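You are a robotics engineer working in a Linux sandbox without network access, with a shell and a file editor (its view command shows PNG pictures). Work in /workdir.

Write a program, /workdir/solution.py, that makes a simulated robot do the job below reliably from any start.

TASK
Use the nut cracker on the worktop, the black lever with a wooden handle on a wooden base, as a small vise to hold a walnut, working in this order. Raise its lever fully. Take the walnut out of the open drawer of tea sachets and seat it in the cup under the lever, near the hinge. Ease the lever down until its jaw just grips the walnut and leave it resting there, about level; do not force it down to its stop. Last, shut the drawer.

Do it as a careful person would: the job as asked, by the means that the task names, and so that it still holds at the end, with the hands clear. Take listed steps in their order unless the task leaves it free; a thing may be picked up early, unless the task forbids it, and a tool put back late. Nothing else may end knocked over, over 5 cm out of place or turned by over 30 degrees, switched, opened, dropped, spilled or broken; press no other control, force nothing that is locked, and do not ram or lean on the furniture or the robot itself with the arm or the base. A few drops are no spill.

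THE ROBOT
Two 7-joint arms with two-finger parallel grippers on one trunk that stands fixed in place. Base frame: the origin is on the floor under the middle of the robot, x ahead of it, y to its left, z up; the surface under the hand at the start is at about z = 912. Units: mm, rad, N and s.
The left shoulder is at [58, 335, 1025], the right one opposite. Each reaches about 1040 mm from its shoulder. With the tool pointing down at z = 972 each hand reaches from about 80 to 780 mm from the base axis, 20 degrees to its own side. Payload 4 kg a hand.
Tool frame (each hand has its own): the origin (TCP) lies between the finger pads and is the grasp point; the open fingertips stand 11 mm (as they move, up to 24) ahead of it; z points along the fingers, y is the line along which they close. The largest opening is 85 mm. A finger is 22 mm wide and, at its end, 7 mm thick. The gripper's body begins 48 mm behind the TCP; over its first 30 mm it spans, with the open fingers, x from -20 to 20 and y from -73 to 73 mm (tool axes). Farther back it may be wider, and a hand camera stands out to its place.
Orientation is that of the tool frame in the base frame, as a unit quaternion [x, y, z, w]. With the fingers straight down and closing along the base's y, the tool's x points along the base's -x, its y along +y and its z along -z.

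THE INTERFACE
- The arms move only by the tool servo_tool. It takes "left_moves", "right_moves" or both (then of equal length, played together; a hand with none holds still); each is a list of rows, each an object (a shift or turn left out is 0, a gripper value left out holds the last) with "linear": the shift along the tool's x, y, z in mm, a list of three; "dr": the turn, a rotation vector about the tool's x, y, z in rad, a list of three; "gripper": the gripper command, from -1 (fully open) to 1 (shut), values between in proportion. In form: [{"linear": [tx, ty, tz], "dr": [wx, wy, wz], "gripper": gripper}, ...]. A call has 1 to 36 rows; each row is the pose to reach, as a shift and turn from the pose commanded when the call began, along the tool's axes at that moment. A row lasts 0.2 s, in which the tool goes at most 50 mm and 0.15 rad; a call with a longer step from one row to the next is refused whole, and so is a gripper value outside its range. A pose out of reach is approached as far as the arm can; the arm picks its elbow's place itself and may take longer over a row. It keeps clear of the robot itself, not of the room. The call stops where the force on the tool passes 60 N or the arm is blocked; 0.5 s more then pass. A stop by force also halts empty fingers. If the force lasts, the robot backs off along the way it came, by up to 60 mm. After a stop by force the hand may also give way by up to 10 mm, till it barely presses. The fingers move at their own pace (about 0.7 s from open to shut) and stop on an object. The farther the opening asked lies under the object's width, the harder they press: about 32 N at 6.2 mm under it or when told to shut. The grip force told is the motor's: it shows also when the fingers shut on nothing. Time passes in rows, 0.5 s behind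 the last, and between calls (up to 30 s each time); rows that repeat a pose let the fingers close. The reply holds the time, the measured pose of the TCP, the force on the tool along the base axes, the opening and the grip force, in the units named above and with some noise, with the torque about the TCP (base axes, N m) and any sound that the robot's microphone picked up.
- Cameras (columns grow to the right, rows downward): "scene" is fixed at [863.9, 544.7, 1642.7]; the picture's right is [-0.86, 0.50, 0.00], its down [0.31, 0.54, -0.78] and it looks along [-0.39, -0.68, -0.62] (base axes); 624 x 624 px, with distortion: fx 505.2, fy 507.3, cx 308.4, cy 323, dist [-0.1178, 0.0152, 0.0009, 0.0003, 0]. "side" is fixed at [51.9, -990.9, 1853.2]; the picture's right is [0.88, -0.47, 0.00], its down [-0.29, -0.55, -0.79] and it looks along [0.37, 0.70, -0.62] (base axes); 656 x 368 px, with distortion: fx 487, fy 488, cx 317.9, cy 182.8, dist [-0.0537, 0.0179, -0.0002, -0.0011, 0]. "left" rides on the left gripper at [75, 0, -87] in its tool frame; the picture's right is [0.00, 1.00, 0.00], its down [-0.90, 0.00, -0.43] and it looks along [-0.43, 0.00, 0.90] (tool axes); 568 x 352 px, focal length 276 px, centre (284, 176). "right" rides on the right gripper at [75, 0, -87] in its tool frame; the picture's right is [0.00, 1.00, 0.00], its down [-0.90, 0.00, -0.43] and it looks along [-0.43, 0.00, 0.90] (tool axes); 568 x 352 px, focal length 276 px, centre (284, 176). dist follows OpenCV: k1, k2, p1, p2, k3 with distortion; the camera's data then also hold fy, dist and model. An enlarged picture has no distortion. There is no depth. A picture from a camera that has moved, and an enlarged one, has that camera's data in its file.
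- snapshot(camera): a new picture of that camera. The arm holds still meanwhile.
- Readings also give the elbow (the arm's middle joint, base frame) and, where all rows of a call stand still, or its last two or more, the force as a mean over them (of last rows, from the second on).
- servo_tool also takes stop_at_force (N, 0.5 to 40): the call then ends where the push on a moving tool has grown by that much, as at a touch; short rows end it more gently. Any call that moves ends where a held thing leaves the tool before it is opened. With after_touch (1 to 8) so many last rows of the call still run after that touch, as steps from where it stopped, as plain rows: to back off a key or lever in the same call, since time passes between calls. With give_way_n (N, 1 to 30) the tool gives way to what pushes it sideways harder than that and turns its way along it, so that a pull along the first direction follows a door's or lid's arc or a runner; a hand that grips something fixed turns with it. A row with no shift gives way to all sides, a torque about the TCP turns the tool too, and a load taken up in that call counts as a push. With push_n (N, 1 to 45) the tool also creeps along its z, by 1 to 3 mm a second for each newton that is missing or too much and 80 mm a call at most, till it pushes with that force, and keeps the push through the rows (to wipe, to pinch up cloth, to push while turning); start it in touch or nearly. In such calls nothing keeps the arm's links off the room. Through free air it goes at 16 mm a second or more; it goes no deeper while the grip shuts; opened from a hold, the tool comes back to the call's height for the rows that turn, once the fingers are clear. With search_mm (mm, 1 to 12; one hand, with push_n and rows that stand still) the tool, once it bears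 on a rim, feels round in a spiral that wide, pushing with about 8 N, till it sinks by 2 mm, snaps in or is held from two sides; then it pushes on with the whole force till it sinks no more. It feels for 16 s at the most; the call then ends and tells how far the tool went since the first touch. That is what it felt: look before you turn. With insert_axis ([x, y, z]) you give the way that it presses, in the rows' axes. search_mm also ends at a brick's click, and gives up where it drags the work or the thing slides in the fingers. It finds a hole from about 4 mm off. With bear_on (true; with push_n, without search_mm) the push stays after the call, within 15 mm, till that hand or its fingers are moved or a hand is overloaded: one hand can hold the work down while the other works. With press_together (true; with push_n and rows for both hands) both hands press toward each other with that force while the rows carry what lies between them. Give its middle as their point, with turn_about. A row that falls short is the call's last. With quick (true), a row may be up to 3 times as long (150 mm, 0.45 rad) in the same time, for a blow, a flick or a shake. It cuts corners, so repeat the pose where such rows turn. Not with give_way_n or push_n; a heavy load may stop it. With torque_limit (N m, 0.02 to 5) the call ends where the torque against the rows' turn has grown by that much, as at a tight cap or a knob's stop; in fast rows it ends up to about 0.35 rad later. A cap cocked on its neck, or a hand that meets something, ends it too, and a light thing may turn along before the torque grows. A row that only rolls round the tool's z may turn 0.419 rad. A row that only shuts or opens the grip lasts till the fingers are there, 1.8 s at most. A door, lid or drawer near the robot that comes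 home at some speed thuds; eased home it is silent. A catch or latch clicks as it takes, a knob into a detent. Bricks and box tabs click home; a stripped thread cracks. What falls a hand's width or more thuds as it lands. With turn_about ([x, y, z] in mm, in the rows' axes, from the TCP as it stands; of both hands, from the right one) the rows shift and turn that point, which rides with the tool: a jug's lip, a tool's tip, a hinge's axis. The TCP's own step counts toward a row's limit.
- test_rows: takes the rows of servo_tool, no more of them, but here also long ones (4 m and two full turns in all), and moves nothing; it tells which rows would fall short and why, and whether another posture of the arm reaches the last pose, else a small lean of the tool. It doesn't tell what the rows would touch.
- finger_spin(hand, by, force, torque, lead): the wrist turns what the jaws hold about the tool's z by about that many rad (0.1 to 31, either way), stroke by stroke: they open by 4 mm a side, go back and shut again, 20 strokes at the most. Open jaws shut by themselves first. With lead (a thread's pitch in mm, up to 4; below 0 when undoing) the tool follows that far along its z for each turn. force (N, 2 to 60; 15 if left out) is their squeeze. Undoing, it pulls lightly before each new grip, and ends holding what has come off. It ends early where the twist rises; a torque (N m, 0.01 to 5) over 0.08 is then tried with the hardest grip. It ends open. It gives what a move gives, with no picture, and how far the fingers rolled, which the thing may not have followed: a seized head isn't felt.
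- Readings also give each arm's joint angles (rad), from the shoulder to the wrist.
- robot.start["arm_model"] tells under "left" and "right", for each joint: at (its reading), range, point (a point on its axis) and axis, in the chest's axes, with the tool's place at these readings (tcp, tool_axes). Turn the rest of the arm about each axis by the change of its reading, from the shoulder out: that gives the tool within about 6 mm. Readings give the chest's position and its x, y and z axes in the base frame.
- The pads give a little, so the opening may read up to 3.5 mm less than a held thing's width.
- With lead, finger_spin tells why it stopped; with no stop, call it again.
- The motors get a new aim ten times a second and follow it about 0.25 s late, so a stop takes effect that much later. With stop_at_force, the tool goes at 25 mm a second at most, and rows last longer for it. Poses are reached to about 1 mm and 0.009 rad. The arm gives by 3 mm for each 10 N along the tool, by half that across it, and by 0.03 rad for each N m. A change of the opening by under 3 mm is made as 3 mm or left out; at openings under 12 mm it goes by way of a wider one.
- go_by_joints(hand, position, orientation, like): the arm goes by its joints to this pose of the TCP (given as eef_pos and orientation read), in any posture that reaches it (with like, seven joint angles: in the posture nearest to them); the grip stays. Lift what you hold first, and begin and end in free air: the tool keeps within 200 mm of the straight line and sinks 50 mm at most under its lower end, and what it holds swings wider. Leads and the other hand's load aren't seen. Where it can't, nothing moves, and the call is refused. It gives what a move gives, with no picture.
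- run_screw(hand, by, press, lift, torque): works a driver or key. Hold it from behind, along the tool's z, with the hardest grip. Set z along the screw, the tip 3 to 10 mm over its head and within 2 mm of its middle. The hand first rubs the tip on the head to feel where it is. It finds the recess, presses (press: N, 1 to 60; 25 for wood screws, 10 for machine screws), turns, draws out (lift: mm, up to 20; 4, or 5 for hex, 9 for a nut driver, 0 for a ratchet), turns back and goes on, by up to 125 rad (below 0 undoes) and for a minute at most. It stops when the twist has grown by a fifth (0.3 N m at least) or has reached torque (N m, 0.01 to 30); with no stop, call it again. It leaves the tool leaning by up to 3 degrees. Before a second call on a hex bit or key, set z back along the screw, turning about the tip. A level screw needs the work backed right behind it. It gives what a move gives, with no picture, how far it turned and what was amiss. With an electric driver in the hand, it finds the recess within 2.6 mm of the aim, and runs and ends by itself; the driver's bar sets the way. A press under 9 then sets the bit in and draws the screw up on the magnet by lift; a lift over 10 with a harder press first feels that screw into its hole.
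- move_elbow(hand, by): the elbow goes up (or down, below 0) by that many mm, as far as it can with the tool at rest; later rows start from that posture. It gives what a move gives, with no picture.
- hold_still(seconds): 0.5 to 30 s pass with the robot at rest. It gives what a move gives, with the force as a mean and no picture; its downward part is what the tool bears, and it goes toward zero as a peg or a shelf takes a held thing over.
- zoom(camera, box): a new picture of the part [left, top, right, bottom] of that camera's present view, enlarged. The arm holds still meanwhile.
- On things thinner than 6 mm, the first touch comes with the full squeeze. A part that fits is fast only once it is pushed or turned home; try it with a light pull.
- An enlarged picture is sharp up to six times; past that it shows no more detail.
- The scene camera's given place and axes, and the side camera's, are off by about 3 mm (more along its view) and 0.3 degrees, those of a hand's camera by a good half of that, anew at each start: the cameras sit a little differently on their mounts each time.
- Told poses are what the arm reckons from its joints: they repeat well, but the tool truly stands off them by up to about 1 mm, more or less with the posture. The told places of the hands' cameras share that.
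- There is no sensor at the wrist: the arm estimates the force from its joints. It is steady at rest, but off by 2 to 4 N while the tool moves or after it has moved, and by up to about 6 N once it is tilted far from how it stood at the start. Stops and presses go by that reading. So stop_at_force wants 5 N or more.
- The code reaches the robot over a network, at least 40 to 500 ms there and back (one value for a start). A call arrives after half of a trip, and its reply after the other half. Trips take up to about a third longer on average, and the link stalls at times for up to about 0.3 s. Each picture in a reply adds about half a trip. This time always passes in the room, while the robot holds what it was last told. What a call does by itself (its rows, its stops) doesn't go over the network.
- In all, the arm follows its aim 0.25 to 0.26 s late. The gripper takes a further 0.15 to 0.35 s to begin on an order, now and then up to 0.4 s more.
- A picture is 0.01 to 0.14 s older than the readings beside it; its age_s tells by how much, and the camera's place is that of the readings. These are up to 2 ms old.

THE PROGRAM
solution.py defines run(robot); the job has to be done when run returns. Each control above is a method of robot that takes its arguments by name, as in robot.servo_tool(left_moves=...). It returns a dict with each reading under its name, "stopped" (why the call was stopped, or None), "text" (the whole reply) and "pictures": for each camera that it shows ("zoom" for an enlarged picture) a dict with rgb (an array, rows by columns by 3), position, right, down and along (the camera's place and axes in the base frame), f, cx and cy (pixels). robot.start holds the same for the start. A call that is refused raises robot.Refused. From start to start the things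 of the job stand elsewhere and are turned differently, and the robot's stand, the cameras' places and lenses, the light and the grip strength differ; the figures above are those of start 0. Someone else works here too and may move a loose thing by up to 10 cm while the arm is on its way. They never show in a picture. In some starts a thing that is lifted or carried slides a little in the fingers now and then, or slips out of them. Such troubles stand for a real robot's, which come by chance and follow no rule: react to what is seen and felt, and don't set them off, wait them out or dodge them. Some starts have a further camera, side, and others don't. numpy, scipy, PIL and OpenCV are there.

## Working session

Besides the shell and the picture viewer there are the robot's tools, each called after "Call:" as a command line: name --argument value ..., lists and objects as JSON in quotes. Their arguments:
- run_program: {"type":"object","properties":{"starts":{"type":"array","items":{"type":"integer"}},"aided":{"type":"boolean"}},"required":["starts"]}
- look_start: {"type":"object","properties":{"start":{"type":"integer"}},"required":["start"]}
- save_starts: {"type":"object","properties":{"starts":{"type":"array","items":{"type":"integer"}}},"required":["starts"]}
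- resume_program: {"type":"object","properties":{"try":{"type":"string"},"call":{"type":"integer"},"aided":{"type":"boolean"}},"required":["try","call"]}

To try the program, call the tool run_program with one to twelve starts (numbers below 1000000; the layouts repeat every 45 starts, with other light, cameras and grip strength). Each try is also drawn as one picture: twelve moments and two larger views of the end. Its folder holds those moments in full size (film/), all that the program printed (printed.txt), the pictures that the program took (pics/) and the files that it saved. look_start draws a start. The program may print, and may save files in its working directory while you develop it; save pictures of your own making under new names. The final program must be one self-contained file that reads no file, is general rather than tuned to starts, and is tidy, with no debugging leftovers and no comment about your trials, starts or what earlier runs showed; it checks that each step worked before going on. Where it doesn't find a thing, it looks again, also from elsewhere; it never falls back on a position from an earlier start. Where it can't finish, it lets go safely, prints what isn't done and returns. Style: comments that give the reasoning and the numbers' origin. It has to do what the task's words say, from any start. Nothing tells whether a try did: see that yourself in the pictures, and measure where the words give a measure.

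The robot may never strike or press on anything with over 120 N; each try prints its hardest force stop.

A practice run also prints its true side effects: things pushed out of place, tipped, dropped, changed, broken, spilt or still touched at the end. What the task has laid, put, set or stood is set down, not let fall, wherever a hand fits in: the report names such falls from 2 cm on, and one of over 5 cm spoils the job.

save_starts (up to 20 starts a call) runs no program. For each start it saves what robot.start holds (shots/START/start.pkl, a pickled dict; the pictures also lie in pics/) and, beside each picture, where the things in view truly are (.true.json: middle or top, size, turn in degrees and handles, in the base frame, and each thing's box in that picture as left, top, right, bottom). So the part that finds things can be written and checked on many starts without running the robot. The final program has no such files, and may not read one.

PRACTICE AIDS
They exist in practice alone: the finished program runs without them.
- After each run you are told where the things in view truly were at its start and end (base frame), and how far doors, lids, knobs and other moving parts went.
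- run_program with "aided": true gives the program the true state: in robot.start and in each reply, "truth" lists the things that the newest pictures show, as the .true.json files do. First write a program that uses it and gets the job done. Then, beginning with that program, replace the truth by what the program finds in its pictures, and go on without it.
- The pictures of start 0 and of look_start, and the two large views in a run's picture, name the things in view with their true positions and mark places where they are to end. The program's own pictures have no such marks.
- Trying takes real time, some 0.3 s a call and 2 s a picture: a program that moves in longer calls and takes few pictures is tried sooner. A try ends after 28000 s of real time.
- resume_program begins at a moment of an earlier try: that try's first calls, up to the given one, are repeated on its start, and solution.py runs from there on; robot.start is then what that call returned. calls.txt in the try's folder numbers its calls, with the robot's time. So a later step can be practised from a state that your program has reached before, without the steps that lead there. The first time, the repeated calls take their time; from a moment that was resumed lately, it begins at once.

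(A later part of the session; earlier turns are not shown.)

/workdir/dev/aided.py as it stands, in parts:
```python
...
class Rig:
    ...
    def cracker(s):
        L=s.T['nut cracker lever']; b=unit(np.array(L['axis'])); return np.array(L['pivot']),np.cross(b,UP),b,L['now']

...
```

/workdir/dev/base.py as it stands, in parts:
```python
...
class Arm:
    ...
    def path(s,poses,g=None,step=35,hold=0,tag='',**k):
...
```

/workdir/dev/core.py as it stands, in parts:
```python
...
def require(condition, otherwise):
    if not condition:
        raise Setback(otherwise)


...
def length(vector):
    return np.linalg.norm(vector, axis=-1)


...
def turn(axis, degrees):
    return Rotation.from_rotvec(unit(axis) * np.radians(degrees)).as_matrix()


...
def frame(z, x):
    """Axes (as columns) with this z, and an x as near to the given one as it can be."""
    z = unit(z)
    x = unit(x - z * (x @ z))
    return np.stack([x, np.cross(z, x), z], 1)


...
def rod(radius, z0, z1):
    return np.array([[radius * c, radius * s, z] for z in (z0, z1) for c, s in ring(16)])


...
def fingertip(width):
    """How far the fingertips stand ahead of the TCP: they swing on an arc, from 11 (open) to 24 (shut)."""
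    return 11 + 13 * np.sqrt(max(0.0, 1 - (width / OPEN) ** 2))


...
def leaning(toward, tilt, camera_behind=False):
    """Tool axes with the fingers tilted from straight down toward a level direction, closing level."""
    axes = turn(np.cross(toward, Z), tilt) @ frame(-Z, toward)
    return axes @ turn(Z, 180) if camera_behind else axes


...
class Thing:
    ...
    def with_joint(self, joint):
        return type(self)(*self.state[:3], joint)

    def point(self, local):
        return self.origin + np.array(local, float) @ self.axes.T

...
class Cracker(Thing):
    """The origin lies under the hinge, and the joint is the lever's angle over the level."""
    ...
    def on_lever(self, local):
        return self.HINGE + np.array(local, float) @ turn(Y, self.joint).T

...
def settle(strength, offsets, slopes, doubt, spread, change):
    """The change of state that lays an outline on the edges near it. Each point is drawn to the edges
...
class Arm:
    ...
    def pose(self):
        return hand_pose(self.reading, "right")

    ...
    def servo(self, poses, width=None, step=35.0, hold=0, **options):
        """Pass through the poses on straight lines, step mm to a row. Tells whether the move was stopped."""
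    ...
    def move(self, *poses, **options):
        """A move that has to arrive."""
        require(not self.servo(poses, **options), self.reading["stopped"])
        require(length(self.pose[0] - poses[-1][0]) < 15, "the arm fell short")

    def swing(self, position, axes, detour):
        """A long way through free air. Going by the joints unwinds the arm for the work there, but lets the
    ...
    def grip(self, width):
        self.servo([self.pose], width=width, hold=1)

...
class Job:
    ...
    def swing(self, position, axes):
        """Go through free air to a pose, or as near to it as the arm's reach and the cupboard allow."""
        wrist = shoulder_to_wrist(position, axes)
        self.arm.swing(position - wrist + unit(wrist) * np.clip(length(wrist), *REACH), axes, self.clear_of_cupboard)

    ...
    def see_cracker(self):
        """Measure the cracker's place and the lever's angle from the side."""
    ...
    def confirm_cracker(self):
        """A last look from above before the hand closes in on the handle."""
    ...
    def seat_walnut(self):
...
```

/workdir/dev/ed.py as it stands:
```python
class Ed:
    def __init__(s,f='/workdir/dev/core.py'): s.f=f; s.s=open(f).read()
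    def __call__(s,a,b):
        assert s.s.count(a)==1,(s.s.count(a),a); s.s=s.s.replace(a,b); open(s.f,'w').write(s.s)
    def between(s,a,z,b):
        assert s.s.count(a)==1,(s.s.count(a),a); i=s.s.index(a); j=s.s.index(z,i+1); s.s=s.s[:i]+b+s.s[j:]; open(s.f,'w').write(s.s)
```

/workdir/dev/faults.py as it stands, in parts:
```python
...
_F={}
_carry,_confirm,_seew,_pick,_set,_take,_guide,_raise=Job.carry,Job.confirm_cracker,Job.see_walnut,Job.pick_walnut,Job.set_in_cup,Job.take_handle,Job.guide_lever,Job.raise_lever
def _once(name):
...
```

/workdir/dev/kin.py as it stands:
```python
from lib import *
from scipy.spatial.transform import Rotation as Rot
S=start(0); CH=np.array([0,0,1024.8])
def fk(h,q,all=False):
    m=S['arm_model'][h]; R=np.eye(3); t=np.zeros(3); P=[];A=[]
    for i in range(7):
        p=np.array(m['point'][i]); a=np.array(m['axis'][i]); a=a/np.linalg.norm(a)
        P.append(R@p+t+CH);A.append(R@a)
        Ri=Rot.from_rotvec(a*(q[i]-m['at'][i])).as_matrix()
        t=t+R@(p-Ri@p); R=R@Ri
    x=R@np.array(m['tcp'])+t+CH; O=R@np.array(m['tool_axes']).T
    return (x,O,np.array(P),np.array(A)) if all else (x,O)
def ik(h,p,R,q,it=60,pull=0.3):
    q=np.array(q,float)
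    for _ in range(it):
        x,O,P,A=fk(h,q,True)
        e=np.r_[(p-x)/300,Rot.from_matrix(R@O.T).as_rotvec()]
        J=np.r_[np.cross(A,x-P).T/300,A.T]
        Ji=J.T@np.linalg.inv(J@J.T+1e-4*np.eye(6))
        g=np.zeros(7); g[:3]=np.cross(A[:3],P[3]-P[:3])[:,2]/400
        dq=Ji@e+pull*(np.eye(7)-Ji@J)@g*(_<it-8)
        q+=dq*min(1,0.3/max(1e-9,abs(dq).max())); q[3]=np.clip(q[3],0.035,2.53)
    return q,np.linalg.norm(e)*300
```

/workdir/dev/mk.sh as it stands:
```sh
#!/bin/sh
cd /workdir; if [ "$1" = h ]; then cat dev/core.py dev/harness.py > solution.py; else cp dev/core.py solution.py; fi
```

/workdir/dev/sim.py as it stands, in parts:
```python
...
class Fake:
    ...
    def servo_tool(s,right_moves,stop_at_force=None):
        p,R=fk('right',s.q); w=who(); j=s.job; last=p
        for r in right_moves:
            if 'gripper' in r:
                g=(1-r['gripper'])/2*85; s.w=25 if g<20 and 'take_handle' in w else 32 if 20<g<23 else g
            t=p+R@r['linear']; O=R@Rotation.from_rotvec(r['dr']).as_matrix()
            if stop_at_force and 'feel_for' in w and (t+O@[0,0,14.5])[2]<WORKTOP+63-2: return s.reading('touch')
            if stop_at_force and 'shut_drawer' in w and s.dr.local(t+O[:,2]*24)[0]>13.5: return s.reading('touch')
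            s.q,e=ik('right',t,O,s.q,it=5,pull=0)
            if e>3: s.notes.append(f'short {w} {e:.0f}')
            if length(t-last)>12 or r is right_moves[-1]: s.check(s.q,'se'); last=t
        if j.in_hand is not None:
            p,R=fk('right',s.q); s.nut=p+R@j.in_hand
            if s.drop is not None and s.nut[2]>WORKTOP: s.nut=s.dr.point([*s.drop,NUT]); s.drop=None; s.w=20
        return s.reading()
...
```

Call:
resume_program --try "022_start7" --call 109 --aided true

```text
start 7: the program ran to its end; ended at 231 s after 4 calls; force stops 0; side effects: nut lever is still touched; picture: runs/024_start7/film.png
truly, at the start (base frame, mm): nut cracker lever middle [642.0, -260.0, 961.0], turned to -6.0 degrees (shut -6.0, open 80.0); walnut middle [674.0, 79.0, 766.0], turned -167.0 degrees; nut cracker cup top [706.0, -324.0, 935.0], turned -135.0 degrees; toaster drawer middle [705.0, 68.0, 771.0], slid to 250.0 (shut 0.0, open 340.0); tea sachet middle [576.0, 96.0, 749.0], turned -132.0 degrees; tea sachet middle [627.0, 147.0, 749.0], turned -135.0 degrees; tea sachet middle [676.0, 199.0, 749.0], turned -134.0 degrees; tea sachet middle [632.0, 38.0, 749.0], turned -131.0 degrees
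truly, at the end (base frame, mm): nut cracker lever middle [643.0, -262.0, 994.0], turned to 8.0 degrees (shut -6.0, open 80.0); walnut middle [707.0, -336.0, 952.0], turned -175.0 degrees; nut cracker cup top [707.0, -325.0, 935.0], turned -135.0 degrees; toaster drawer middle [705.0, 68.0, 771.0], slid to 250.0 (shut 0.0, open 340.0); nut cracker middle [657.0, -276.0, 950.0], turned -135.0 degrees; dishwasher heavy button middle [459.0, -254.0, 806.0], slid to -0.0 (shut 0.0, open 2.0); dishwasher normal button middle [431.0, -282.0, 806.0], slid to -0.0 (shut 0.0, open 2.0); dishwasher quick button middle [402.0, -310.0, 806.0], slid to -0.0 (shut 0.0, open 2.0); browning dial middle [871.0, -279.0, 954.0], turned to 90.0 degrees (shut 0.0, open 180.0); tea sachet middle [690.0, -18.0, 749.0], turned -138.0 degrees; tea sachet middle [632.0, 38.0, 749.0], turned -131.0 degrees; small pull-out board middle [916.0, -143.0, 858.0], slid to 0.0 (shut 0.0, open 300.0); tea sachet middle [742.0, 31.0, 749.0], turned -131.0 degrees; tea sachet middle [576.0, 96.0, 749.0], turned -132.0 degrees; microwave nine key middle [969.0, -124.0, 1008.0], slid to -0.0 (shut 0.0, open 2.0); microwave six key middle [969.0, -124.0, 1030.0], slid to -0.0 (shut 0.0, open 2.0)
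truly, parts that move: nut cracker lever turns from -6 (shut) to 80 (open) degrees: -6 at the start, -6 to 30.5 on the way, 8 at the end; toaster drawer slides from 0 (shut) to 340 (open) mm: 250 at the start, 250 to 250 on the way, 250 at the end; dishwasher heavy button slides from 0 (shut) to 2 (open) mm: -0 at the start, -0 to -0 on the way, -0 at the end; browning dial turns from 0 (shut) to 180 (open) degrees: 90 at the start, 90 to 90 on the way, 90 at the end; dishwasher normal button slides from 0 (shut) to 2 (open) mm: -0 at the start, -0 to -0 on the way, -0 at the end; microwave pizza key slides from 0 (shut) to 2 (open) mm: -0 at the start, -0 to -0 on the way, -0 at the end; microwave reheat key slides from 0 (shut) to 2 (open) mm: -0 at the start, -0 to -0 on the way, -0 at the end; microwave potato key slides from 0 (shut) to 2 (open) mm: -0 at the start, -0 to -0 on the way, -0 at the end
L (8.1, [738.0, -356.0, 975.0]) nut (39, [707.0, -336.0, 952.0])
L (8.0, [738.0, -356.0, 975.0]) nut (39, [707.0, -336.0, 952.0])
```

Call:
resume_program --try "022_start7" --call 108 --aided true

```text
start 7: the program ran to its end; ended at 223 s after 4 calls; force stops 0; side effects: nut lever is still touched; picture: runs/025_start7/film.png
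truly, at the start (base frame, mm): nut cracker lever middle [642.0, -260.0, 961.0], turned to -6.0 degrees (shut -6.0, open 80.0); walnut middle [674.0, 79.0, 766.0], turned -167.0 degrees; nut cracker cup top [706.0, -324.0, 935.0], turned -135.0 degrees; toaster drawer middle [705.0, 68.0, 771.0], slid to 250.0 (shut 0.0, open 340.0); tea sachet middle [576.0, 96.0, 749.0], turned -132.0 degrees; tea sachet middle [627.0, 147.0, 749.0], turned -135.0 degrees; tea sachet middle [676.0, 199.0, 749.0], turned -134.0 degrees; tea sachet middle [632.0, 38.0, 749.0], turned -131.0 degrees
truly, at the end (base frame, mm): nut cracker lever middle [654.0, -273.0, 1044.0], turned to 30.5 degrees (shut -6.0, open 80.0); walnut middle [705.0, -326.0, 951.0], turned -178.0 degrees; nut cracker cup top [706.0, -324.0, 935.0], turned -135.0 degrees; toaster drawer middle [705.0, 68.0, 771.0], slid to 250.0 (shut 0.0, open 340.0); nut cracker middle [656.0, -275.0, 950.0], turned -135.0 degrees; browning dial middle [871.0, -279.0, 954.0], turned to 90.0 degrees (shut 0.0, open 180.0); dishwasher heavy button middle [459.0, -254.0, 806.0], slid to -0.0 (shut 0.0, open 2.0); dishwasher normal button middle [431.0, -282.0, 806.0], slid to -0.0 (shut 0.0, open 2.0); dishwasher quick button middle [402.0, -310.0, 806.0], slid to -0.0 (shut 0.0, open 2.0); microwave pizza key middle [969.0, -124.0, 1098.0], slid to -0.0 (shut 0.0, open 2.0); microwave reheat key middle [969.0, -124.0, 1075.0], slid to -0.0 (shut 0.0, open 2.0); microwave three key middle [969.0, -124.0, 1053.0], slid to -0.0 (shut 0.0, open 2.0); toaster lever middle [969.0, -305.0, 1029.0], slid to -0.0 (shut 0.0, open 62.0); microwave six key middle [969.0, -124.0, 1030.0], slid to -0.0 (shut 0.0, open 2.0); microwave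 potato key middle [974.0, -103.0, 1098.0], slid to -0.0 (shut 0.0, open 2.0); microwave soup key middle [974.0, -103.0, 1075.0], slid to -0.0 (shut 0.0, open 2.0)
truly, parts that move: nut cracker lever turns from -6 (shut) to 80 (open) degrees: -6 at the start, -6 to 30.5 on the way, 30.5 at the end; toaster drawer slides from 0 (shut) to 340 (open) mm: 250 at the start, 250 to 250 on the way, 250 at the end; dishwasher heavy button slides from 0 (shut) to 2 (open) mm: -0 at the start, -0 to -0 on the way, -0 at the end; browning dial turns from 0 (shut) to 180 (open) degrees: 90 at the start, 90 to 90 on the way, 90 at the end; dishwasher normal button slides from 0 (shut) to 2 (open) mm: -0 at the start, -0 to -0 on the way, -0 at the end; microwave pizza key slides from 0 (shut) to 2 (open) mm: -0 at the start, -0 to -0 on the way, -0 at the end; microwave reheat key slides from 0 (shut) to 2 (open) mm: -0 at the start, -0 to -0 on the way, -0 at the end; microwave potato key slides from 0 (shut) to 2 (open) mm: -0 at the start, -0 to -0 on the way, -0 at the end
L (30.4, [737.0, -355.0, 975.0]) nut (0, [705.0, -326.0, 951.0])
L (30.5, [737.0, -355.0, 975.0]) nut (0, [705.0, -326.0, 951.0])
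```

```bash
cd /workdir; cp dev/core.py solution.py; cp dev/core.py dev/core_022.py; sed -n '/# The lever/,/# The walnut/p' dev/core_014.py; cat runs/014_start112/printed.txt runs/014_start121/printed.txt runs/014_start124/printed.txt | cut -c1-150
```

```text
    # The lever. Friction holds it at any angle. The cracker stands loose and slides under a few newtons,
    # so the hand follows the lever's arc closely and never holds the handle fast for long.

    def on_arc(self, angle, radius, above=0.0):
        """A point of the lever, or above it, with the lever at this angle."""
        return self.cracker.point(self.cracker.with_joint(angle).on_lever([-radius, 0, above]))

    def lift_handle(self):
        """Down on its stop the handle leaves no room for a finger under it: pinch it and lift it part way."""
        arm, low = self.arm, self.cracker.joint

        def pinch(angle, back=0.0, up=0.0):
            axes = leaning(self.cracker.rear, 60 - (angle - low))  # the hand turns with the lever
            # The fingertips end 9 mm past the handle's axis, clear of the base.
            return self.on_arc(angle, 225) - (fingertip(24) - 9 + back) * axes[:, 2] + up * Z, axes

        self.swing(*self.above_cracker())
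        arm.move(pinch(low, 70, 30), width=50)
        self.confirm_cracker()
        arm.move(pinch(low, 35), pinch(low), step=15)
        arm.grip(19)
        require(21 < arm.width < 28, "the fingers missed the handle")  # it is 25 mm thick
        arm.move(*[pinch(angle) for angle in np.linspace(low, Cracker.PART_WAY, 11)[1:]])
        self.cracker = self.cracker.with_joint(Cracker.PART_WAY)
        arm.grip(50)
        position, axes = pinch(Cracker.PART_WAY, 45)
        arm.move(*[(position + self.cracker.axes @ [-10, y, 0], axes) for y in (0, -100)])

    def guide_lever(self, goal):
        """Lead the lever to an angle with the fingers open on both sides of the handle, coming from its
        right. Only one finger touches, so small errors cannot drag the cracker along."""
        arm, cracker, gap = self.arm, self.cracker, 40
        play = np.sign(goal - cracker.joint) * (gap / 2 - cracker.HANDLE_RADIUS)

        def fork(angle, shift=0.0, back=0.0):
            lever = cracker.axes @ turn(Y, angle)
            # Low down, the hand dips toward the handle so that its body stays over the worktop.
            axes = frame(lever @ turn(X, np.interp(angle, [cracker.PART_WAY, 80], [-20, 0])) @ Y, lever[:, 0])
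            return self.on_arc(angle, 180) - shift * axes[:, 1] - (fingertip(gap) - 18 + back) * axes[:, 2], axes

        self.swing(*fork(cracker.joint, back=130))
        arm.move(fork(cracker.joint, back=70), width=gap)
        arm.move(fork(cracker.joint), step=20)
        # The last fifth goes slowly, since it may end on the lever's stop.
        angles = np.interp(np.arange(22), [0, 11, 21], [cracker.joint, goal + (cracker.joint - goal) / 5, goal])
        arm.move(*[fork(angle, play) for angle in angles], hold=2)
        self.cracker = cracker.with_joint(min(goal, Cracker.TRAVEL[1]))
        arm.move(fork(self.cracker.joint), fork(self.cracker.joint, back=70), step=25)

    def raise_lever(self):
        top = Cracker.TRAVEL[1]
        self.see_cracker()
        if self.cracker.joint < Cracker.PART_WAY - 5:
            self.lift_handle()
            self.see_cracker()
            require(self.cracker.joint > Cracker.PART_WAY - 5, "the lever did not come up")
        self.guide_lever(top + 1)  # a degree more makes up for the arm's give
        self.see_cracker()
        require(self.cracker.joint > top - 2.5, f"the lever stands at {self.cracker.joint:.0f} degrees")

    def lower_lever(self):
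        """Lead the lever most of the way down, then ease it onto the walnut with the shut fingertips."""
        arm = self.arm
        self.see_cracker()
        if self.cracker.joint > Cracker.PART_WAY + 5:
            self.guide_lever(Cracker.PART_WAY)
            self.see_cracker()
            require(self.cracker.joint < Cracker.PART_WAY + 5, "the lever did not come down")
        axes, radius = leaning(self.cracker.rear, 42), 230
        corner = axes @ [-11, 0, fingertip(0)]  # the fingertips' lowest edge

        def press(angle, above=0.0):
            return self.on_arc(angle, radius, Cracker.HANDLE_RADIUS + above) - corner, axes

        def angle_reached():
            x, _, z = self.cracker.local(arm.pose[0] + corner) - Cracker.HINGE
            return np.degrees(np.arctan2(z, -x) - Cracker.HANDLE_RADIUS / radius)

        angle = self.cracker.joint
        self.swing(press(angle, 25)[0] - 130 * self.cracker.left, axes)
        arm.move(press(angle, 25), width=0)
        self.confirm_cracker()
        # At 10 degrees the jaw is still 8 mm over a walnut that it meets when level.
        arm.move(*[press(between) for between in np.linspace(angle + 1, min(angle + 1, 10), 8)], hold=2)
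        # From there it goes 1 mm a row till it meets 6 N. The force reading wanders by up to 4 N, so only
        # a stop that comes twice at the same angle is the walnut.
        stops = [np.inf, angle_reached() + 1]
        while abs(stops[-1] - stops[-2]) > 0.4:
            require(len(stops) < 9, "the touch on the walnut is not clear")
            path = [press(between) for between in np.arange(angle_reached(), Cracker.TRAVEL[0], -0.27)]
            stopped = arm.servo(path, stop_at_force=6)
            require(stopped and angle_reached() > Cracker.TRAVEL[0] + 1.2, "the jaw met no walnut")
            stops.append(angle_reached())
            arm.move(press(stops[-1], 5), hold=2)
        self.cracker = self.cracker.with_joint(stops[-1])
        position = press(stops[-1], 40)[0]
        arm.move((position, axes), (position + self.cracker.axes @ [0, -100, 40], axes))
        self.see_cracker()
        require(abs(self.cracker.joint) < 5, f"the lever rests at {self.cracker.joint:.0f} degrees")

    # The walnut
        # The lever is approached from its front.
        x, y, _ = self.cracker.local(self.nut)
        before_cup = Cracker.SEAT + [-80, 0, 30]
        stations = [(self.cracker.point([min(x, before_cup[0]), np.clip(y, -110, 110), max(height + 10, self.nut[2] - WORKTOP)]), final)]
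        require(not self.carry(*stations, step=25), self.arm.reading["stopped"])
        self.check_hold()
        require(not self.carry((self.cracker.point(before_cup), final), step=25), self.arm.reading["stopped"])

    def set_in_cup(self):
        arm = self.arm
        seen = locate(arm.look(), self.cracker)
        require(seen, "the cup is not where it was")
        self.cracker = seen
        seat, axes = seen.point(Cracker.SEAT), leaning(seen.rear, np.degrees(np.arccos(-arm.pose[1][2, 2])))
        require(not self.carry((seat + [0, 0, 30] - 50 * seen.rear, axes), (seat + 22 * Z, axes), step=15), arm.reading["stopped"])
        # Down at 1 mm a row until the walnut, or a fingertip on the cup's rim, touches.
        self.carry((seat + 14 * Z, axes), step=4)
        self.carry((seat - 2 * Z, axes), step=1, stop_at_force=5)
        require(self.nut[2] < seat[2] + 15, "the walnut met something over the cup")
        # Let go at once, it could tip over with a swing and roll on into a corner. So the fingers part in
        # their smallest steps, and steady it while it settles.
        self.in_hand = None
        for width in arm.width + 3.3 * np.arange(1, 5):
            arm.grip(width)
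        position = arm.pose[0]
        arm.move((position + 6 * Z - 5 * seen.rear, axes), (position + 25 * Z - 60 * axes[:, 2], axes), step=15)
        self.confirm_cracker()
        require(self.see_walnut(self.cracker.point(Cracker.SEAT), 24, 0.6), "the walnut is not in the cup")

    def seated(self):
        return length(self.nut - self.cracker.point(Cracker.SEAT)) < 11

    def seat_walnut(self):
        self.find_walnut()
        if not self.seated():
            self.pick_walnut()
            self.bring_walnut()
            self.set_in_cup()
            require(self.seated(), "the walnut lies beside the cup's middle")
        position, axes = self.arm.pose
        self.arm.move((position + self.cracker.axes @ [-60, -130, 60], axes), width=60)

    # The drawer

    def shut_drawer(self):
        """Push its front with the shut fingertips. It draws itself in over the last 20 mm."""
        arm = self.arm

        def in_front():
            return viewpoint(self.drawer.point([-93, 0, -122]), self.drawer.axes @ [0.45, 0.3, -1], 340, self.drawer.axes @ [0.7, 1, 0])

        def push(out, up=0.0):
            # The hand leans further as it goes, so that its body keeps clear of the worktop's edge.
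            axes = leaning(self.drawer.axes @ unit([1, 0.6, 0]), np.interp(out, [30, 240], [50, 35]), camera_behind=True)
            # The spot lies right of the handle, and the fingertips' corner leads their middle by 7.5 mm.
            return self.drawer.point([Drawer.FACE - 7.5 - out, -92, up - 117]) - fingertip(0) * axes[:, 2], axes

        everywhere = range(0, Drawer.TRAVEL[1], 20)
        self.see_drawer(in_front(), everywhere)
        out = self.drawer.joint
        self.swing(*push(max(out + 45, 120), up=130))  # 45 mm clears the handle on the way down
        arm.move(push(max(out + 45, 120)), width=0)
        arm.move(push(out + 15))
        if out > 40:
            arm.move(push(out - 10), step=5, hold=2)
            arm.move(push(30), step=14, hold=2)
        # It is home when the push is stopped where the shut front stands; a stiff one gets a firmer push.
        for force in (12, 25, 40):
            stopped = arm.servo([push(8)], step=3, stop_at_force=force) or arm.servo([push(-15)], step=1, stop_at_force=force)
            out = (push(0)[0] - arm.pose[0]) @ self.drawer.rear
            if stopped and out < 8:
                break
        self.drawer = self.drawer.with_joint(max(out, 0))
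        position, axes = arm.pose
        arm.move((position + self.drawer.axes @ [-80, 0, 20], axes), (position + self.drawer.axes @ [-160, 0, 180], axes))
        require(stopped and out < 8, "the drawer does not go home")
        self.see_drawer(in_front(), everywhere)
        require(self.drawer.joint < 20, "the drawer has come open again")

    def let_go(self):
        """Set down the walnut if it is held, open the fingers and back off to a safe height."""
        arm = self.arm
        position, axes = arm.pose
        if self.in_hand is not None:
            arm.servo([(np.r_[position[:2], WORKTOP + Drawer.SACHETS + NUT], axes)], step=3, stop_at_force=6)
            position = arm.pose[0]
            self.nut, self.in_hand = position + axes @ self.in_hand, None
        if arm.width > 15:  # shut fingers hold nothing, and may lack the room to open
            arm.grip(max(arm.width, 50))
        back = position - 90 * axes[:, 2]
        arm.servo([(back, axes), (np.r_[back[:2], max(back[2], WORKTOP + 150)], axes)], step=20)


def run(robot):
    job = Job(robot)
    steps = [("find the nut cracker and the drawer", job.survey), ("raise the lever", job.raise_lever),
             ("seat the walnut in the cup", job.seat_walnut), ("ease the lever onto the walnut", job.lower_lever),
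             ("shut the drawer", job.shut_drawer)]
    for done, (name, step) in enumerate(steps):
        for _ in range(TRIES):
            try:
                step()
                break
            except (Setback, robot.Refused) as setback:
                print(f"Could not {name} at this attempt: {setback}.")
                job.let_go()
        else:
            print("Not done: " + "; ".join(name for name, _ in steps[done:]) + ".")
            return
    print(f"Done: the lever rests on the walnut at {job.cracker.joint:.1f} degrees, and the drawer is shut.")
Could not seat the walnut in the cup at this attempt: the fingers missed the walnut.
Could not seat the walnut in the cup at this attempt: the fingers missed the walnut.
Could not seat the walnut in the cup at this attempt: the walnut lies beside the cup's middle.
Could not seat the walnut in the cup at this attempt: there is no room for the hand at the walnut.
Could not seat the walnut in the cup at this attempt: the fingers missed the walnut.
Not done: seat the walnut in the cup; ease the lever onto the walnut; shut the drawer.
Could not raise the lever at this attempt: the lever did not come up.
Could not raise the lever at this attempt: the lever did not come up.
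Could not raise the lever at this attempt: the lever did not come up.
Could not raise the lever at this attempt: the lever did not come up.
Could not raise the lever at this attempt: the lever did not come up.
Not done: raise the lever; seat the walnut in the cup; ease the lever onto the walnut; shut the drawer.
Could not raise the lever at this attempt: the lever did not come up.
Could not raise the lever at this attempt: the lever did not come up.
Could not raise the lever at this attempt: the lever did not come up.
Could not raise the lever at this attempt: the lever did not come up.
Could not raise the lever at this attempt: the lever did not come up.
Not done: raise the lever; seat the walnut in the cup; ease the lever onto the walnut; shut the drawer.
```

```bash
cd /workdir; cat > /tmp/e3.py <<'EOF'
import sys; sys.path.insert(0,'/workdir/dev')
from ed import Ed
rep=Ed()
rep.between('    # The lever. Friction holds it down','    # The walnut\n','''    # The lever. Friction holds it down to about 22 degrees; below that it sinks by its own weight. The cracker
    # stands loose and slides under a few newtons, so the hand follows the lever's arc closely.

    def on_arc(self, angle, radius):
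        """A point of the lever, with the lever at this angle."""
        return self.cracker.point(self.cracker.with_joint(angle).on_lever([-radius, 0, 0]))

    def pinch(self, angle, back=0.0, up=0.0):
        """The pose that holds the handle from the front; the hand turns with the lever. The fingertips end
        9 mm past the handle's axis, which keeps them clear of the base."""
        axes = leaning(self.cracker.rear, 54 - angle)
        return self.on_arc(angle, Cracker.GRIP) - (fingertip(24) - 9 + back) * axes[:, 2] + up * Z, axes

    def fork(self, angle, back=0.0):
        """The pose with one open finger over the handle and one under it, coming from its right. The handle is
        free between them, so small errors cannot drag the cracker along and set the walnut rolling."""
        lever = self.cracker.axes @ turn(Y, angle)
        # Low down, the hand dips and reaches less far past the handle: the lower finger clears the base by 7 mm.
        dip, past = np.interp(angle, [0, 80], [35, 0]), np.interp(angle, [0, 30], [10, 18])
        axes = frame(lever @ turn(X, -dip) @ Y, lever[:, 0])
        return self.on_arc(angle, 175) - (fingertip(FORK) - past + back) * axes[:, 2], axes

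    def lift_handle(self):
        """Down on its stop, the handle leaves no room for a finger under it: pinch it and lift it part way."""
        arm, angle = self.arm, self.cracker.joint
        self.swing(*self.pinch(20, 70, 75))  # from here the camera sees the cracker up to its hinge
        self.confirm_cracker()
        arm.move(self.pinch(angle, 70, 30), width=50, hold=3)
        arm.move(self.pinch(angle, 35), self.pinch(angle), step=15)
        arm.grip(19)
        require(21 < arm.width < 28, "the fingers missed the handle")  # it is 25 mm thick
        arm.move(*map(self.pinch, np.linspace(angle, Cracker.PART_WAY, 14)[1:]))
        self.cracker = self.cracker.with_joint(Cracker.PART_WAY)
        arm.grip(50)
        position, axes = self.pinch(Cracker.PART_WAY, 45)
        arm.move(*[(position + self.cracker.axes @ [-10, y, 10], axes) for y in (0, -100)])

    def lead_lever(self, near, end):
        """Lead the lever in the fork to the angle near, then feel on toward end till it meets 5 N.
        Gives the angle at which it did, or None."""
        arm, angle = self.arm, self.cracker.joint
        self.swing(*self.fork(angle, 130))
        arm.move(self.fork(angle, 70), width=FORK + 12)
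        arm.move(self.fork(angle), step=20)
        arm.grip(FORK)
        # The steps shrink toward the end, and the rest after them lets the force reading settle.
        arm.move(*map(self.fork, np.interp(np.arange(1, 33), [0, 18, 32], [angle, (angle + 3 * near) / 4, near])), hold=3)
        # All in one call, since each call measures the force from its own beginning.
        angles = np.linspace(near, end, 36)
        touched = arm.servo(map(self.fork, angles[1:]), stop_at_force=5)
        reached = min(angles, key=lambda angle: length(self.fork(angle)[0] - arm.pose[0]))
        # The handle lags the fork by the play of 1 degree, and the arm has given a little.
        reached += 1.3 * np.sign(near - end)
        self.cracker = self.cracker.with_joint(np.clip(reached, *Cracker.TRAVEL))
        arm.move(self.fork(reached), hold=1)
        arm.move(self.fork(reached, 70), step=10)
        self.see_cracker()
        return touched

    def raise_lever(self):
        top = Cracker.TRAVEL[1]
        self.see_cracker()
        if self.cracker.joint < Cracker.PART_WAY - 5:
            self.lift_handle()
            self.see_cracker()
            require(self.cracker.joint > Cracker.PART_WAY - 5, "the lever did not come up")
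        self.lead_lever(top - 5, top + 2)
        require(self.cracker.joint > top - 2.5, f"the lever stands at {self.cracker.joint:.0f} degrees")

    def lower_lever(self):
        self.see_cracker()
        if self.cracker.joint < Cracker.PART_WAY - 5:  # an earlier attempt has left it down
            self.raise_lever()
            self.seat_walnut()
            self.see_cracker()
        # At 8 degrees the jaw is still 6 mm over the walnut.
        touched = self.lead_lever(8, Cracker.TRAVEL[0])
        require(touched, "the jaw met no walnut")
        require(abs(self.cracker.joint) < 5, f"the lever rests at {self.cracker.joint:.0f} degrees")

''')
rep('''OPEN = 85.0
''','''OPEN = 85.0
FORK = 30.0  # an opening that leaves the lever's handle 5 mm of play
''')
rep('''    HANDLE_RADIUS = 12.6
''','')
rep('rod(self.HANDLE_RADIUS, -252','rod(12.6, -252')
EOF
python3 /tmp/e3.py
sed -i "s/if stop_at_force and 'feel_for' in w and (t+O@\[0,0,14.5\])\[2\]<WORKTOP+63-2/if stop_at_force and 'lead_lever' in w and (t+O@[0,0,13])[2]<WORKTOP+63-14/; s/'take_handle' in w/'lift_handle' in w/" dev/sim.py
sed -i "s/Job.take_handle/Job.lift_handle/g; s/,Job.guide_lever//; s/_take,_guide,/_take,/" dev/faults.py
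export OMP_NUM_THREADS=1; time python3 dev/sim.py 2>&1 | tail -50 | cut -c1-200
```

```text
(26,) ['short seat_walnut 3']
('bow', 'survey', 'go') 0 30@2 30@19 42@1 45@23
('cupboard', 'lower_lever.lead_lever', 'go') 0 31@23 31@19 31@27 31@32
('cupboard', 'raise_lever.lift_handle', 'go') 0 30@2 31@40 31@24 36@43
('cupboard', 'raise_lever.lift_handle', 'se') 0 17@17 35@9 52@22 59@16
('cupboard', 'seat_walnut', 'se') 0 24@17 32@9 39@22 44@16
('cupboard', 'seat_walnut.set_in_cup', 'se') 0 39@17 44@9 53@22 57@16
('cupboard', 'see_cracker.travel', 'go') 0 27@19 27@27 27@32 27@1
('cupboard', 'see_drawer.travel', 'go') 0 37@17 39@1 39@28 39@9
calls 108.0
real	1m38.549s
user	2m59.097s
sys	0m1.580s
```

```bash
cd /workdir; dev/mk.sh h
```

```text
(no output)
```

Call:
run_program --starts '[7,10,11,14,17,44]' --aided true

```text
start 7: the program ran to its end; ended at 280 s after 123 calls; force stops 0; side effects: none; picture: runs/026_start7/film.png
truly, at the start (base frame, mm): nut cracker lever middle [642.0, -260.0, 961.0], turned to -6.0 degrees (shut -6.0, open 80.0); walnut middle [674.0, 79.0, 766.0], turned -167.0 degrees; nut cracker cup top [706.0, -324.0, 935.0], turned -135.0 degrees; toaster drawer middle [705.0, 68.0, 771.0], slid to 250.0 (shut 0.0, open 340.0); tea sachet middle [576.0, 96.0, 749.0], turned -132.0 degrees; tea sachet middle [627.0, 147.0, 749.0], turned -135.0 degrees; tea sachet middle [676.0, 199.0, 749.0], turned -134.0 degrees; tea sachet middle [632.0, 38.0, 749.0], turned -131.0 degrees
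truly, at the end (base frame, mm): nut cracker lever middle [642.0, -260.0, 974.0], turned to -0.4 degrees (shut -6.0, open 80.0); walnut middle [708.0, -325.0, 951.0], turned -176.0 degrees; nut cracker cup top [707.0, -325.0, 935.0], turned -135.0 degrees; toaster drawer middle [882.0, -109.0, 771.0], slid to -0.0 (shut 0.0, open 340.0); tea sachet middle [766.0, -94.0, 749.0], turned -132.0 degrees; tea sachet middle [817.0, -43.0, 749.0], turned -135.0 degrees; dishwasher heavy button middle [459.0, -254.0, 806.0], slid to -0.0 (shut 0.0, open 2.0); tea sachet middle [867.0, 8.0, 749.0], turned -134.0 degrees; nut cracker middle [657.0, -275.0, 950.0], turned -135.0 degrees; dishwasher normal button middle [431.0, -282.0, 806.0], slid to -0.0 (shut 0.0, open 2.0)
truly, parts that move: nut cracker lever turns from -6 (shut) to 80 (open) degrees: -6 at the start, -6 to 80 on the way, -0.4 at the end; toaster drawer slides from 0 (shut) to 340 (open) mm: 250 at the start, -0 to 250 on the way, -0 at the end; dishwasher heavy button slides from 0 (shut) to 2 (open) mm: -0 at the start, -0 to -0 on the way, -0 at the end; dishwasher normal button slides from 0 (shut) to 2 (open) mm: -0 at the start, -0 to -0 on the way, -0 at the end; dishwasher quick button slides from 0 (shut) to 2 (open) mm: -0 at the start, -0 to -0 on the way, -0 at the end; dishwasher cancel button slides from 0 (shut) to 2 (open) mm: -0 at the start, -0 to -0 on the way, -0 at the end; browning dial turns from 0 (shut) to 180 (open) degrees: 90 at the start, 90 to 90 on the way, 90 at the end; microwave pizza key slides from 0 (shut) to 2 (open) mm: -0 at the start, -0 to -0 on the way, -0 at the end
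Done: the lever rests on the walnut at -0.6 degrees, and the drawer is shut.

start 10: the program ran to its end; ended at 284 s after 126 calls; force stops 0; side effects: none; picture: runs/026_start10/film.png
truly, at the start (base frame, mm): nut cracker lever middle [528.0, -246.0, 961.0], turned to -6.0 degrees (shut -6.0, open 80.0); walnut middle [721.0, 218.0, 766.0], turned 142.0 degrees; nut cracker cup top [593.0, -310.0, 935.0], turned -135.0 degrees; toaster drawer middle [705.0, 138.0, 771.0], slid to 250.0 (shut 0.0, open 340.0); nut cracker middle [543.0, -260.0, 950.0], turned -135.0 degrees
truly, at the end (base frame, mm): nut cracker lever middle [528.0, -245.0, 974.0], turned to -0.4 degrees (shut -6.0, open 80.0); walnut middle [590.0, -310.0, 951.0], turned 72.0 degrees; nut cracker cup top [592.0, -309.0, 935.0], turned -135.0 degrees; toaster drawer middle [882.0, -38.0, 771.0], slid to -0.0 (shut 0.0, open 340.0); tea sachet middle [756.0, -14.0, 749.0], turned -132.0 degrees; tea sachet middle [808.0, 37.0, 749.0], turned -135.0 degrees; tea sachet middle [857.0, 89.0, 749.0], turned -134.0 degrees; tea sachet middle [813.0, -72.0, 749.0], turned -131.0 degrees
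truly, parts that move: nut cracker lever turns from -6 (shut) to 80 (open) degrees: -6 at the start, -6 to 80 on the way, -0.4 at the end; toaster drawer slides from 0 (shut) to 340 (open) mm: 250 at the start, -0 to 250 on the way, -0 at the end; dishwasher normal button slides from 0 (shut) to 2 (open) mm: -0 at the start, -0 to -0 on the way, -0 at the end; dishwasher quick button slides from 0 (shut) to 2 (open) mm: -0 at the start, -0 to -0 on the way, -0 at the end; dishwasher cancel button slides from 0 (shut) to 2 (open) mm: -0 at the start, -0 to -0 on the way, -0 at the end; dishwasher start button slides from 0 (shut) to 2 (open) mm: -0 at the start, -0 to -0 on the way, -0 at the end; browning dial turns from 0 (shut) to 180 (open) degrees: 90 at the start, 90 to 90 on the way, 90 at the end; toaster cancel button slides from 0 (shut) to 2 (open) mm: -0 at the start, -0 to -0 on the way, -0 at the end
Done: the lever rests on the walnut at -0.4 degrees, and the drawer is shut.

start 11: the program ran to its end; ended at 283 s after 125 calls; force stops 0; side effects: none; picture: runs/026_start11/film.png
truly, at the start (base frame, mm): nut cracker lever middle [594.0, -237.0, 961.0], turned to -6.0 degrees (shut -6.0, open 80.0); walnut middle [724.0, 113.0, 766.0], turned 109.0 degrees; nut cracker cup top [658.0, -301.0, 935.0], turned -135.0 degrees; toaster drawer middle [705.0, 138.0, 771.0], slid to 250.0 (shut 0.0, open 340.0)
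truly, at the end (base frame, mm): nut cracker lever middle [594.0, -239.0, 979.0], turned to 1.6 degrees (shut -6.0, open 80.0); walnut middle [650.0, -302.0, 952.0], turned 83.0 degrees; nut cracker cup top [659.0, -303.0, 935.0], turned -135.0 degrees; toaster drawer middle [882.0, -38.0, 771.0], slid to -0.0 (shut 0.0, open 340.0); tea sachet middle [765.0, -23.0, 749.0], turned -132.0 degrees; tea sachet middle [814.0, 31.0, 749.0], turned -135.0 degrees; tea sachet middle [863.0, 83.0, 749.0], turned -133.0 degrees; dishwasher heavy button middle [459.0, -183.0, 806.0], slid to -0.0 (shut 0.0, open 2.0); tea sachet middle [819.0, -79.0, 749.0], turned -131.0 degrees
truly, parts that move: nut cracker lever turns from -6 (shut) to 80 (open) degrees: -6 at the start, -6 to 80 on the way, 1.6 at the end; toaster drawer slides from 0 (shut) to 340 (open) mm: 250 at the start, -0 to 250 on the way, -0 at the end; dishwasher normal button slides from 0 (shut) to 2 (open) mm: -0 at the start, -0 to -0 on the way, -0 at the end; dishwasher quick button slides from 0 (shut) to 2 (open) mm: -0 at the start, -0 to -0 on the way, -0 at the end; dishwasher heavy button slides from 0 (shut) to 2 (open) mm: -0 at the start, -0 to -0 on the way, -0 at the end; dishwasher cancel button slides from 0 (shut) to 2 (open) mm: -0 at the start, -0 to -0 on the way, -0 at the end; dishwasher start button slides from 0 (shut) to 2 (open) mm: -0 at the start, -0 to -0 on the way, -0 at the end; browning dial turns from 0 (shut) to 180 (open) degrees: 90 at the start, 90 to 90 on the way, 90 at the end
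Done: the lever rests on the walnut at 1.2 degrees, and the drawer is shut.

start 14: the program ran to its end; ended at 324 s after 131 calls; force stops 0; side effects: none; picture: runs/026_start14/film.png
truly, at the start (base frame, mm): nut cracker lever middle [593.0, -310.0, 961.0], turned to -6.0 degrees (shut -6.0, open 80.0); walnut middle [739.0, 156.0, 765.0], turned -141.0 degrees; nut cracker cup top [657.0, -374.0, 935.0], turned -135.0 degrees; toaster drawer middle [705.0, 138.0, 771.0], slid to 250.0 (shut 0.0, open 340.0)
truly, at the end (base frame, mm): nut cracker lever middle [593.0, -310.0, 971.0], turned to -1.8 degrees (shut -6.0, open 80.0); walnut middle [659.0, -383.0, 951.0], turned -173.0 degrees; nut cracker cup top [657.0, -374.0, 935.0], turned -135.0 degrees; toaster drawer middle [882.0, -38.0, 771.0], slid to -0.0 (shut 0.0, open 340.0); tea sachet middle [766.0, -23.0, 749.0], turned -132.0 degrees; tea sachet middle [814.0, 30.0, 749.0], turned -135.0 degrees; tea sachet middle [863.0, 82.0, 749.0], turned -134.0 degrees; dishwasher heavy button middle [459.0, -183.0, 806.0], slid to -0.0 (shut 0.0, open 2.0)
truly, parts that move: nut cracker lever turns from -6 (shut) to 80 (open) degrees: -6 at the start, -6 to 80 on the way, -1.8 at the end; toaster drawer slides from 0 (shut) to 340 (open) mm: 250 at the start, -0 to 250 on the way, -0 at the end; dishwasher quick button slides from 0 (shut) to 2 (open) mm: -0 at the start, -0 to -0 on the way, -0 at the end; dishwasher cancel button slides from 0 (shut) to 2 (open) mm: -0 at the start, -0 to -0 on the way, -0 at the end; dishwasher normal button slides from 0 (shut) to 2 (open) mm: -0 at the start, -0 to -0 on the way, -0 at the end; dishwasher heavy button slides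 from 0 (shut) to 2 (open) mm: -0 at the start, -0 to -0 on the way, -0 at the end; dishwasher start button slides from 0 (shut) to 2 (open) mm: -0 at the start, -0 to -0 on the way, -0 at the end; toaster cancel button slides from 0 (shut) to 2 (open) mm: -0 at the start, -0 to -0 on the way, -0 at the end
Done: the lever rests on the walnut at -2.2 degrees, and the drawer is shut.

start 17: the program ran to its end; ended at 280 s after 121 calls; force stops 0; side effects: none; picture: runs/026_start17/film.png
truly, at the start (base frame, mm): nut cracker lever middle [666.0, -383.0, 961.0], turned to -6.0 degrees (shut -6.0, open 80.0); walnut middle [687.0, 170.0, 766.0], turned -79.0 degrees; nut cracker cup top [730.0, -447.0, 935.0], turned -135.0 degrees; toaster drawer middle [705.0, 138.0, 771.0], slid to 250.0 (shut 0.0, open 340.0)
truly, at the end (base frame, mm): nut cracker lever middle [665.0, -381.0, 977.0], turned to 0.7 degrees (shut -6.0, open 80.0); walnut middle [720.0, -445.0, 952.0], turned -99.0 degrees; nut cracker cup top [730.0, -446.0, 935.0], turned -135.0 degrees; toaster drawer middle [882.0, -38.0, 771.0], slid to -0.0 (shut 0.0, open 340.0); tea sachet middle [762.0, -20.0, 749.0], turned -132.0 degrees; tea sachet middle [812.0, 33.0, 749.0], turned -135.0 degrees; tea sachet middle [862.0, 84.0, 749.0], turned -134.0 degrees; dishwasher heavy button middle [459.0, -183.0, 806.0], slid to -0.0 (shut 0.0, open 2.0); dishwasher normal button middle [431.0, -211.0, 806.0], slid to -0.0 (shut 0.0, open 2.0)
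truly, parts that move: nut cracker lever turns from -6 (shut) to 80 (open) degrees: -6 at the start, -6 to 80 on the way, 0.7 at the end; toaster drawer slides from 0 (shut) to 340 (open) mm: 250 at the start, -0 to 250 on the way, -0 at the end; dishwasher quick button slides from 0 (shut) to 2 (open) mm: -0 at the start, -0 to -0 on the way, -0 at the end; dishwasher cancel button slides from 0 (shut) to 2 (open) mm: -0 at the start, -0 to -0 on the way, -0 at the end; dishwasher normal button slides from 0 (shut) to 2 (open) mm: -0 at the start, -0 to -0 on the way, -0 at the end; dishwasher start button slides from 0 (shut) to 2 (open) mm: -0 at the start, -0 to -0 on the way, -0 at the end; dishwasher heavy button slides from 0 (shut) to 2 (open) mm: -0 at the start, -0 to -0 on the way, -0 at the end; toaster cancel button slides from 0 (shut) to 2 (open) mm: -0 at the start, -0 to -0 on the way, -0 at the end
Done: the lever rests on the walnut at 0.2 degrees, and the drawer is shut.

start 44: the program ran to its end; ended at 270 s after 124 calls; force stops 0; side effects: none; picture: runs/026_start44/film.png
truly, at the start (base frame, mm): nut cracker lever middle [610.0, -328.0, 961.0], turned to -6.0 degrees (shut -6.0, open 80.0); walnut middle [735.0, 222.0, 766.0], turned -165.0 degrees; nut cracker cup top [675.0, -392.0, 935.0], turned -135.0 degrees; toaster drawer middle [705.0, 138.0, 771.0], slid to 250.0 (shut 0.0, open 340.0)
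truly, at the end (base frame, mm): nut cracker lever middle [611.0, -327.0, 974.0], turned to -0.4 degrees (shut -6.0, open 80.0); walnut middle [676.0, -390.0, 951.0], turned 115.0 degrees; nut cracker cup top [676.0, -391.0, 935.0], turned -135.0 degrees; toaster drawer middle [882.0, -38.0, 771.0], slid to -0.0 (shut 0.0, open 340.0); tea sachet middle [761.0, -18.0, 749.0], turned -132.0 degrees; tea sachet middle [812.0, 33.0, 749.0], turned -135.0 degrees; tea sachet middle [861.0, 85.0, 749.0], turned -134.0 degrees; tea sachet middle [817.0, -76.0, 749.0], turned -131.0 degrees
truly, parts that move: nut cracker lever turns from -6 (shut) to 80 (open) degrees: -6 at the start, -6 to 80 on the way, -0.4 at the end; toaster drawer slides from 0 (shut) to 340 (open) mm: 250 at the start, -0 to 250 on the way, -0 at the end; dishwasher quick button slides from 0 (shut) to 2 (open) mm: -0 at the start, -0 to -0 on the way, -0 at the end; dishwasher normal button slides from 0 (shut) to 2 (open) mm: -0 at the start, -0 to -0 on the way, -0 at the end; dishwasher cancel button slides from 0 (shut) to 2 (open) mm: -0 at the start, -0 to -0 on the way, -0 at the end; dishwasher heavy button slides from 0 (shut) to 2 (open) mm: -0 at the start, -0 to -0 on the way, -0 at the end; dishwasher start button slides from 0 (shut) to 2 (open) mm: -0 at the start, -0 to -0 on the way, -0 at the end; browning dial turns from 0 (shut) to 180 (open) degrees: 90 at the start, 90 to 90 on the way, 90 at the end
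Done: the lever rests on the walnut at -0.5 degrees, and the drawer is shut.
```

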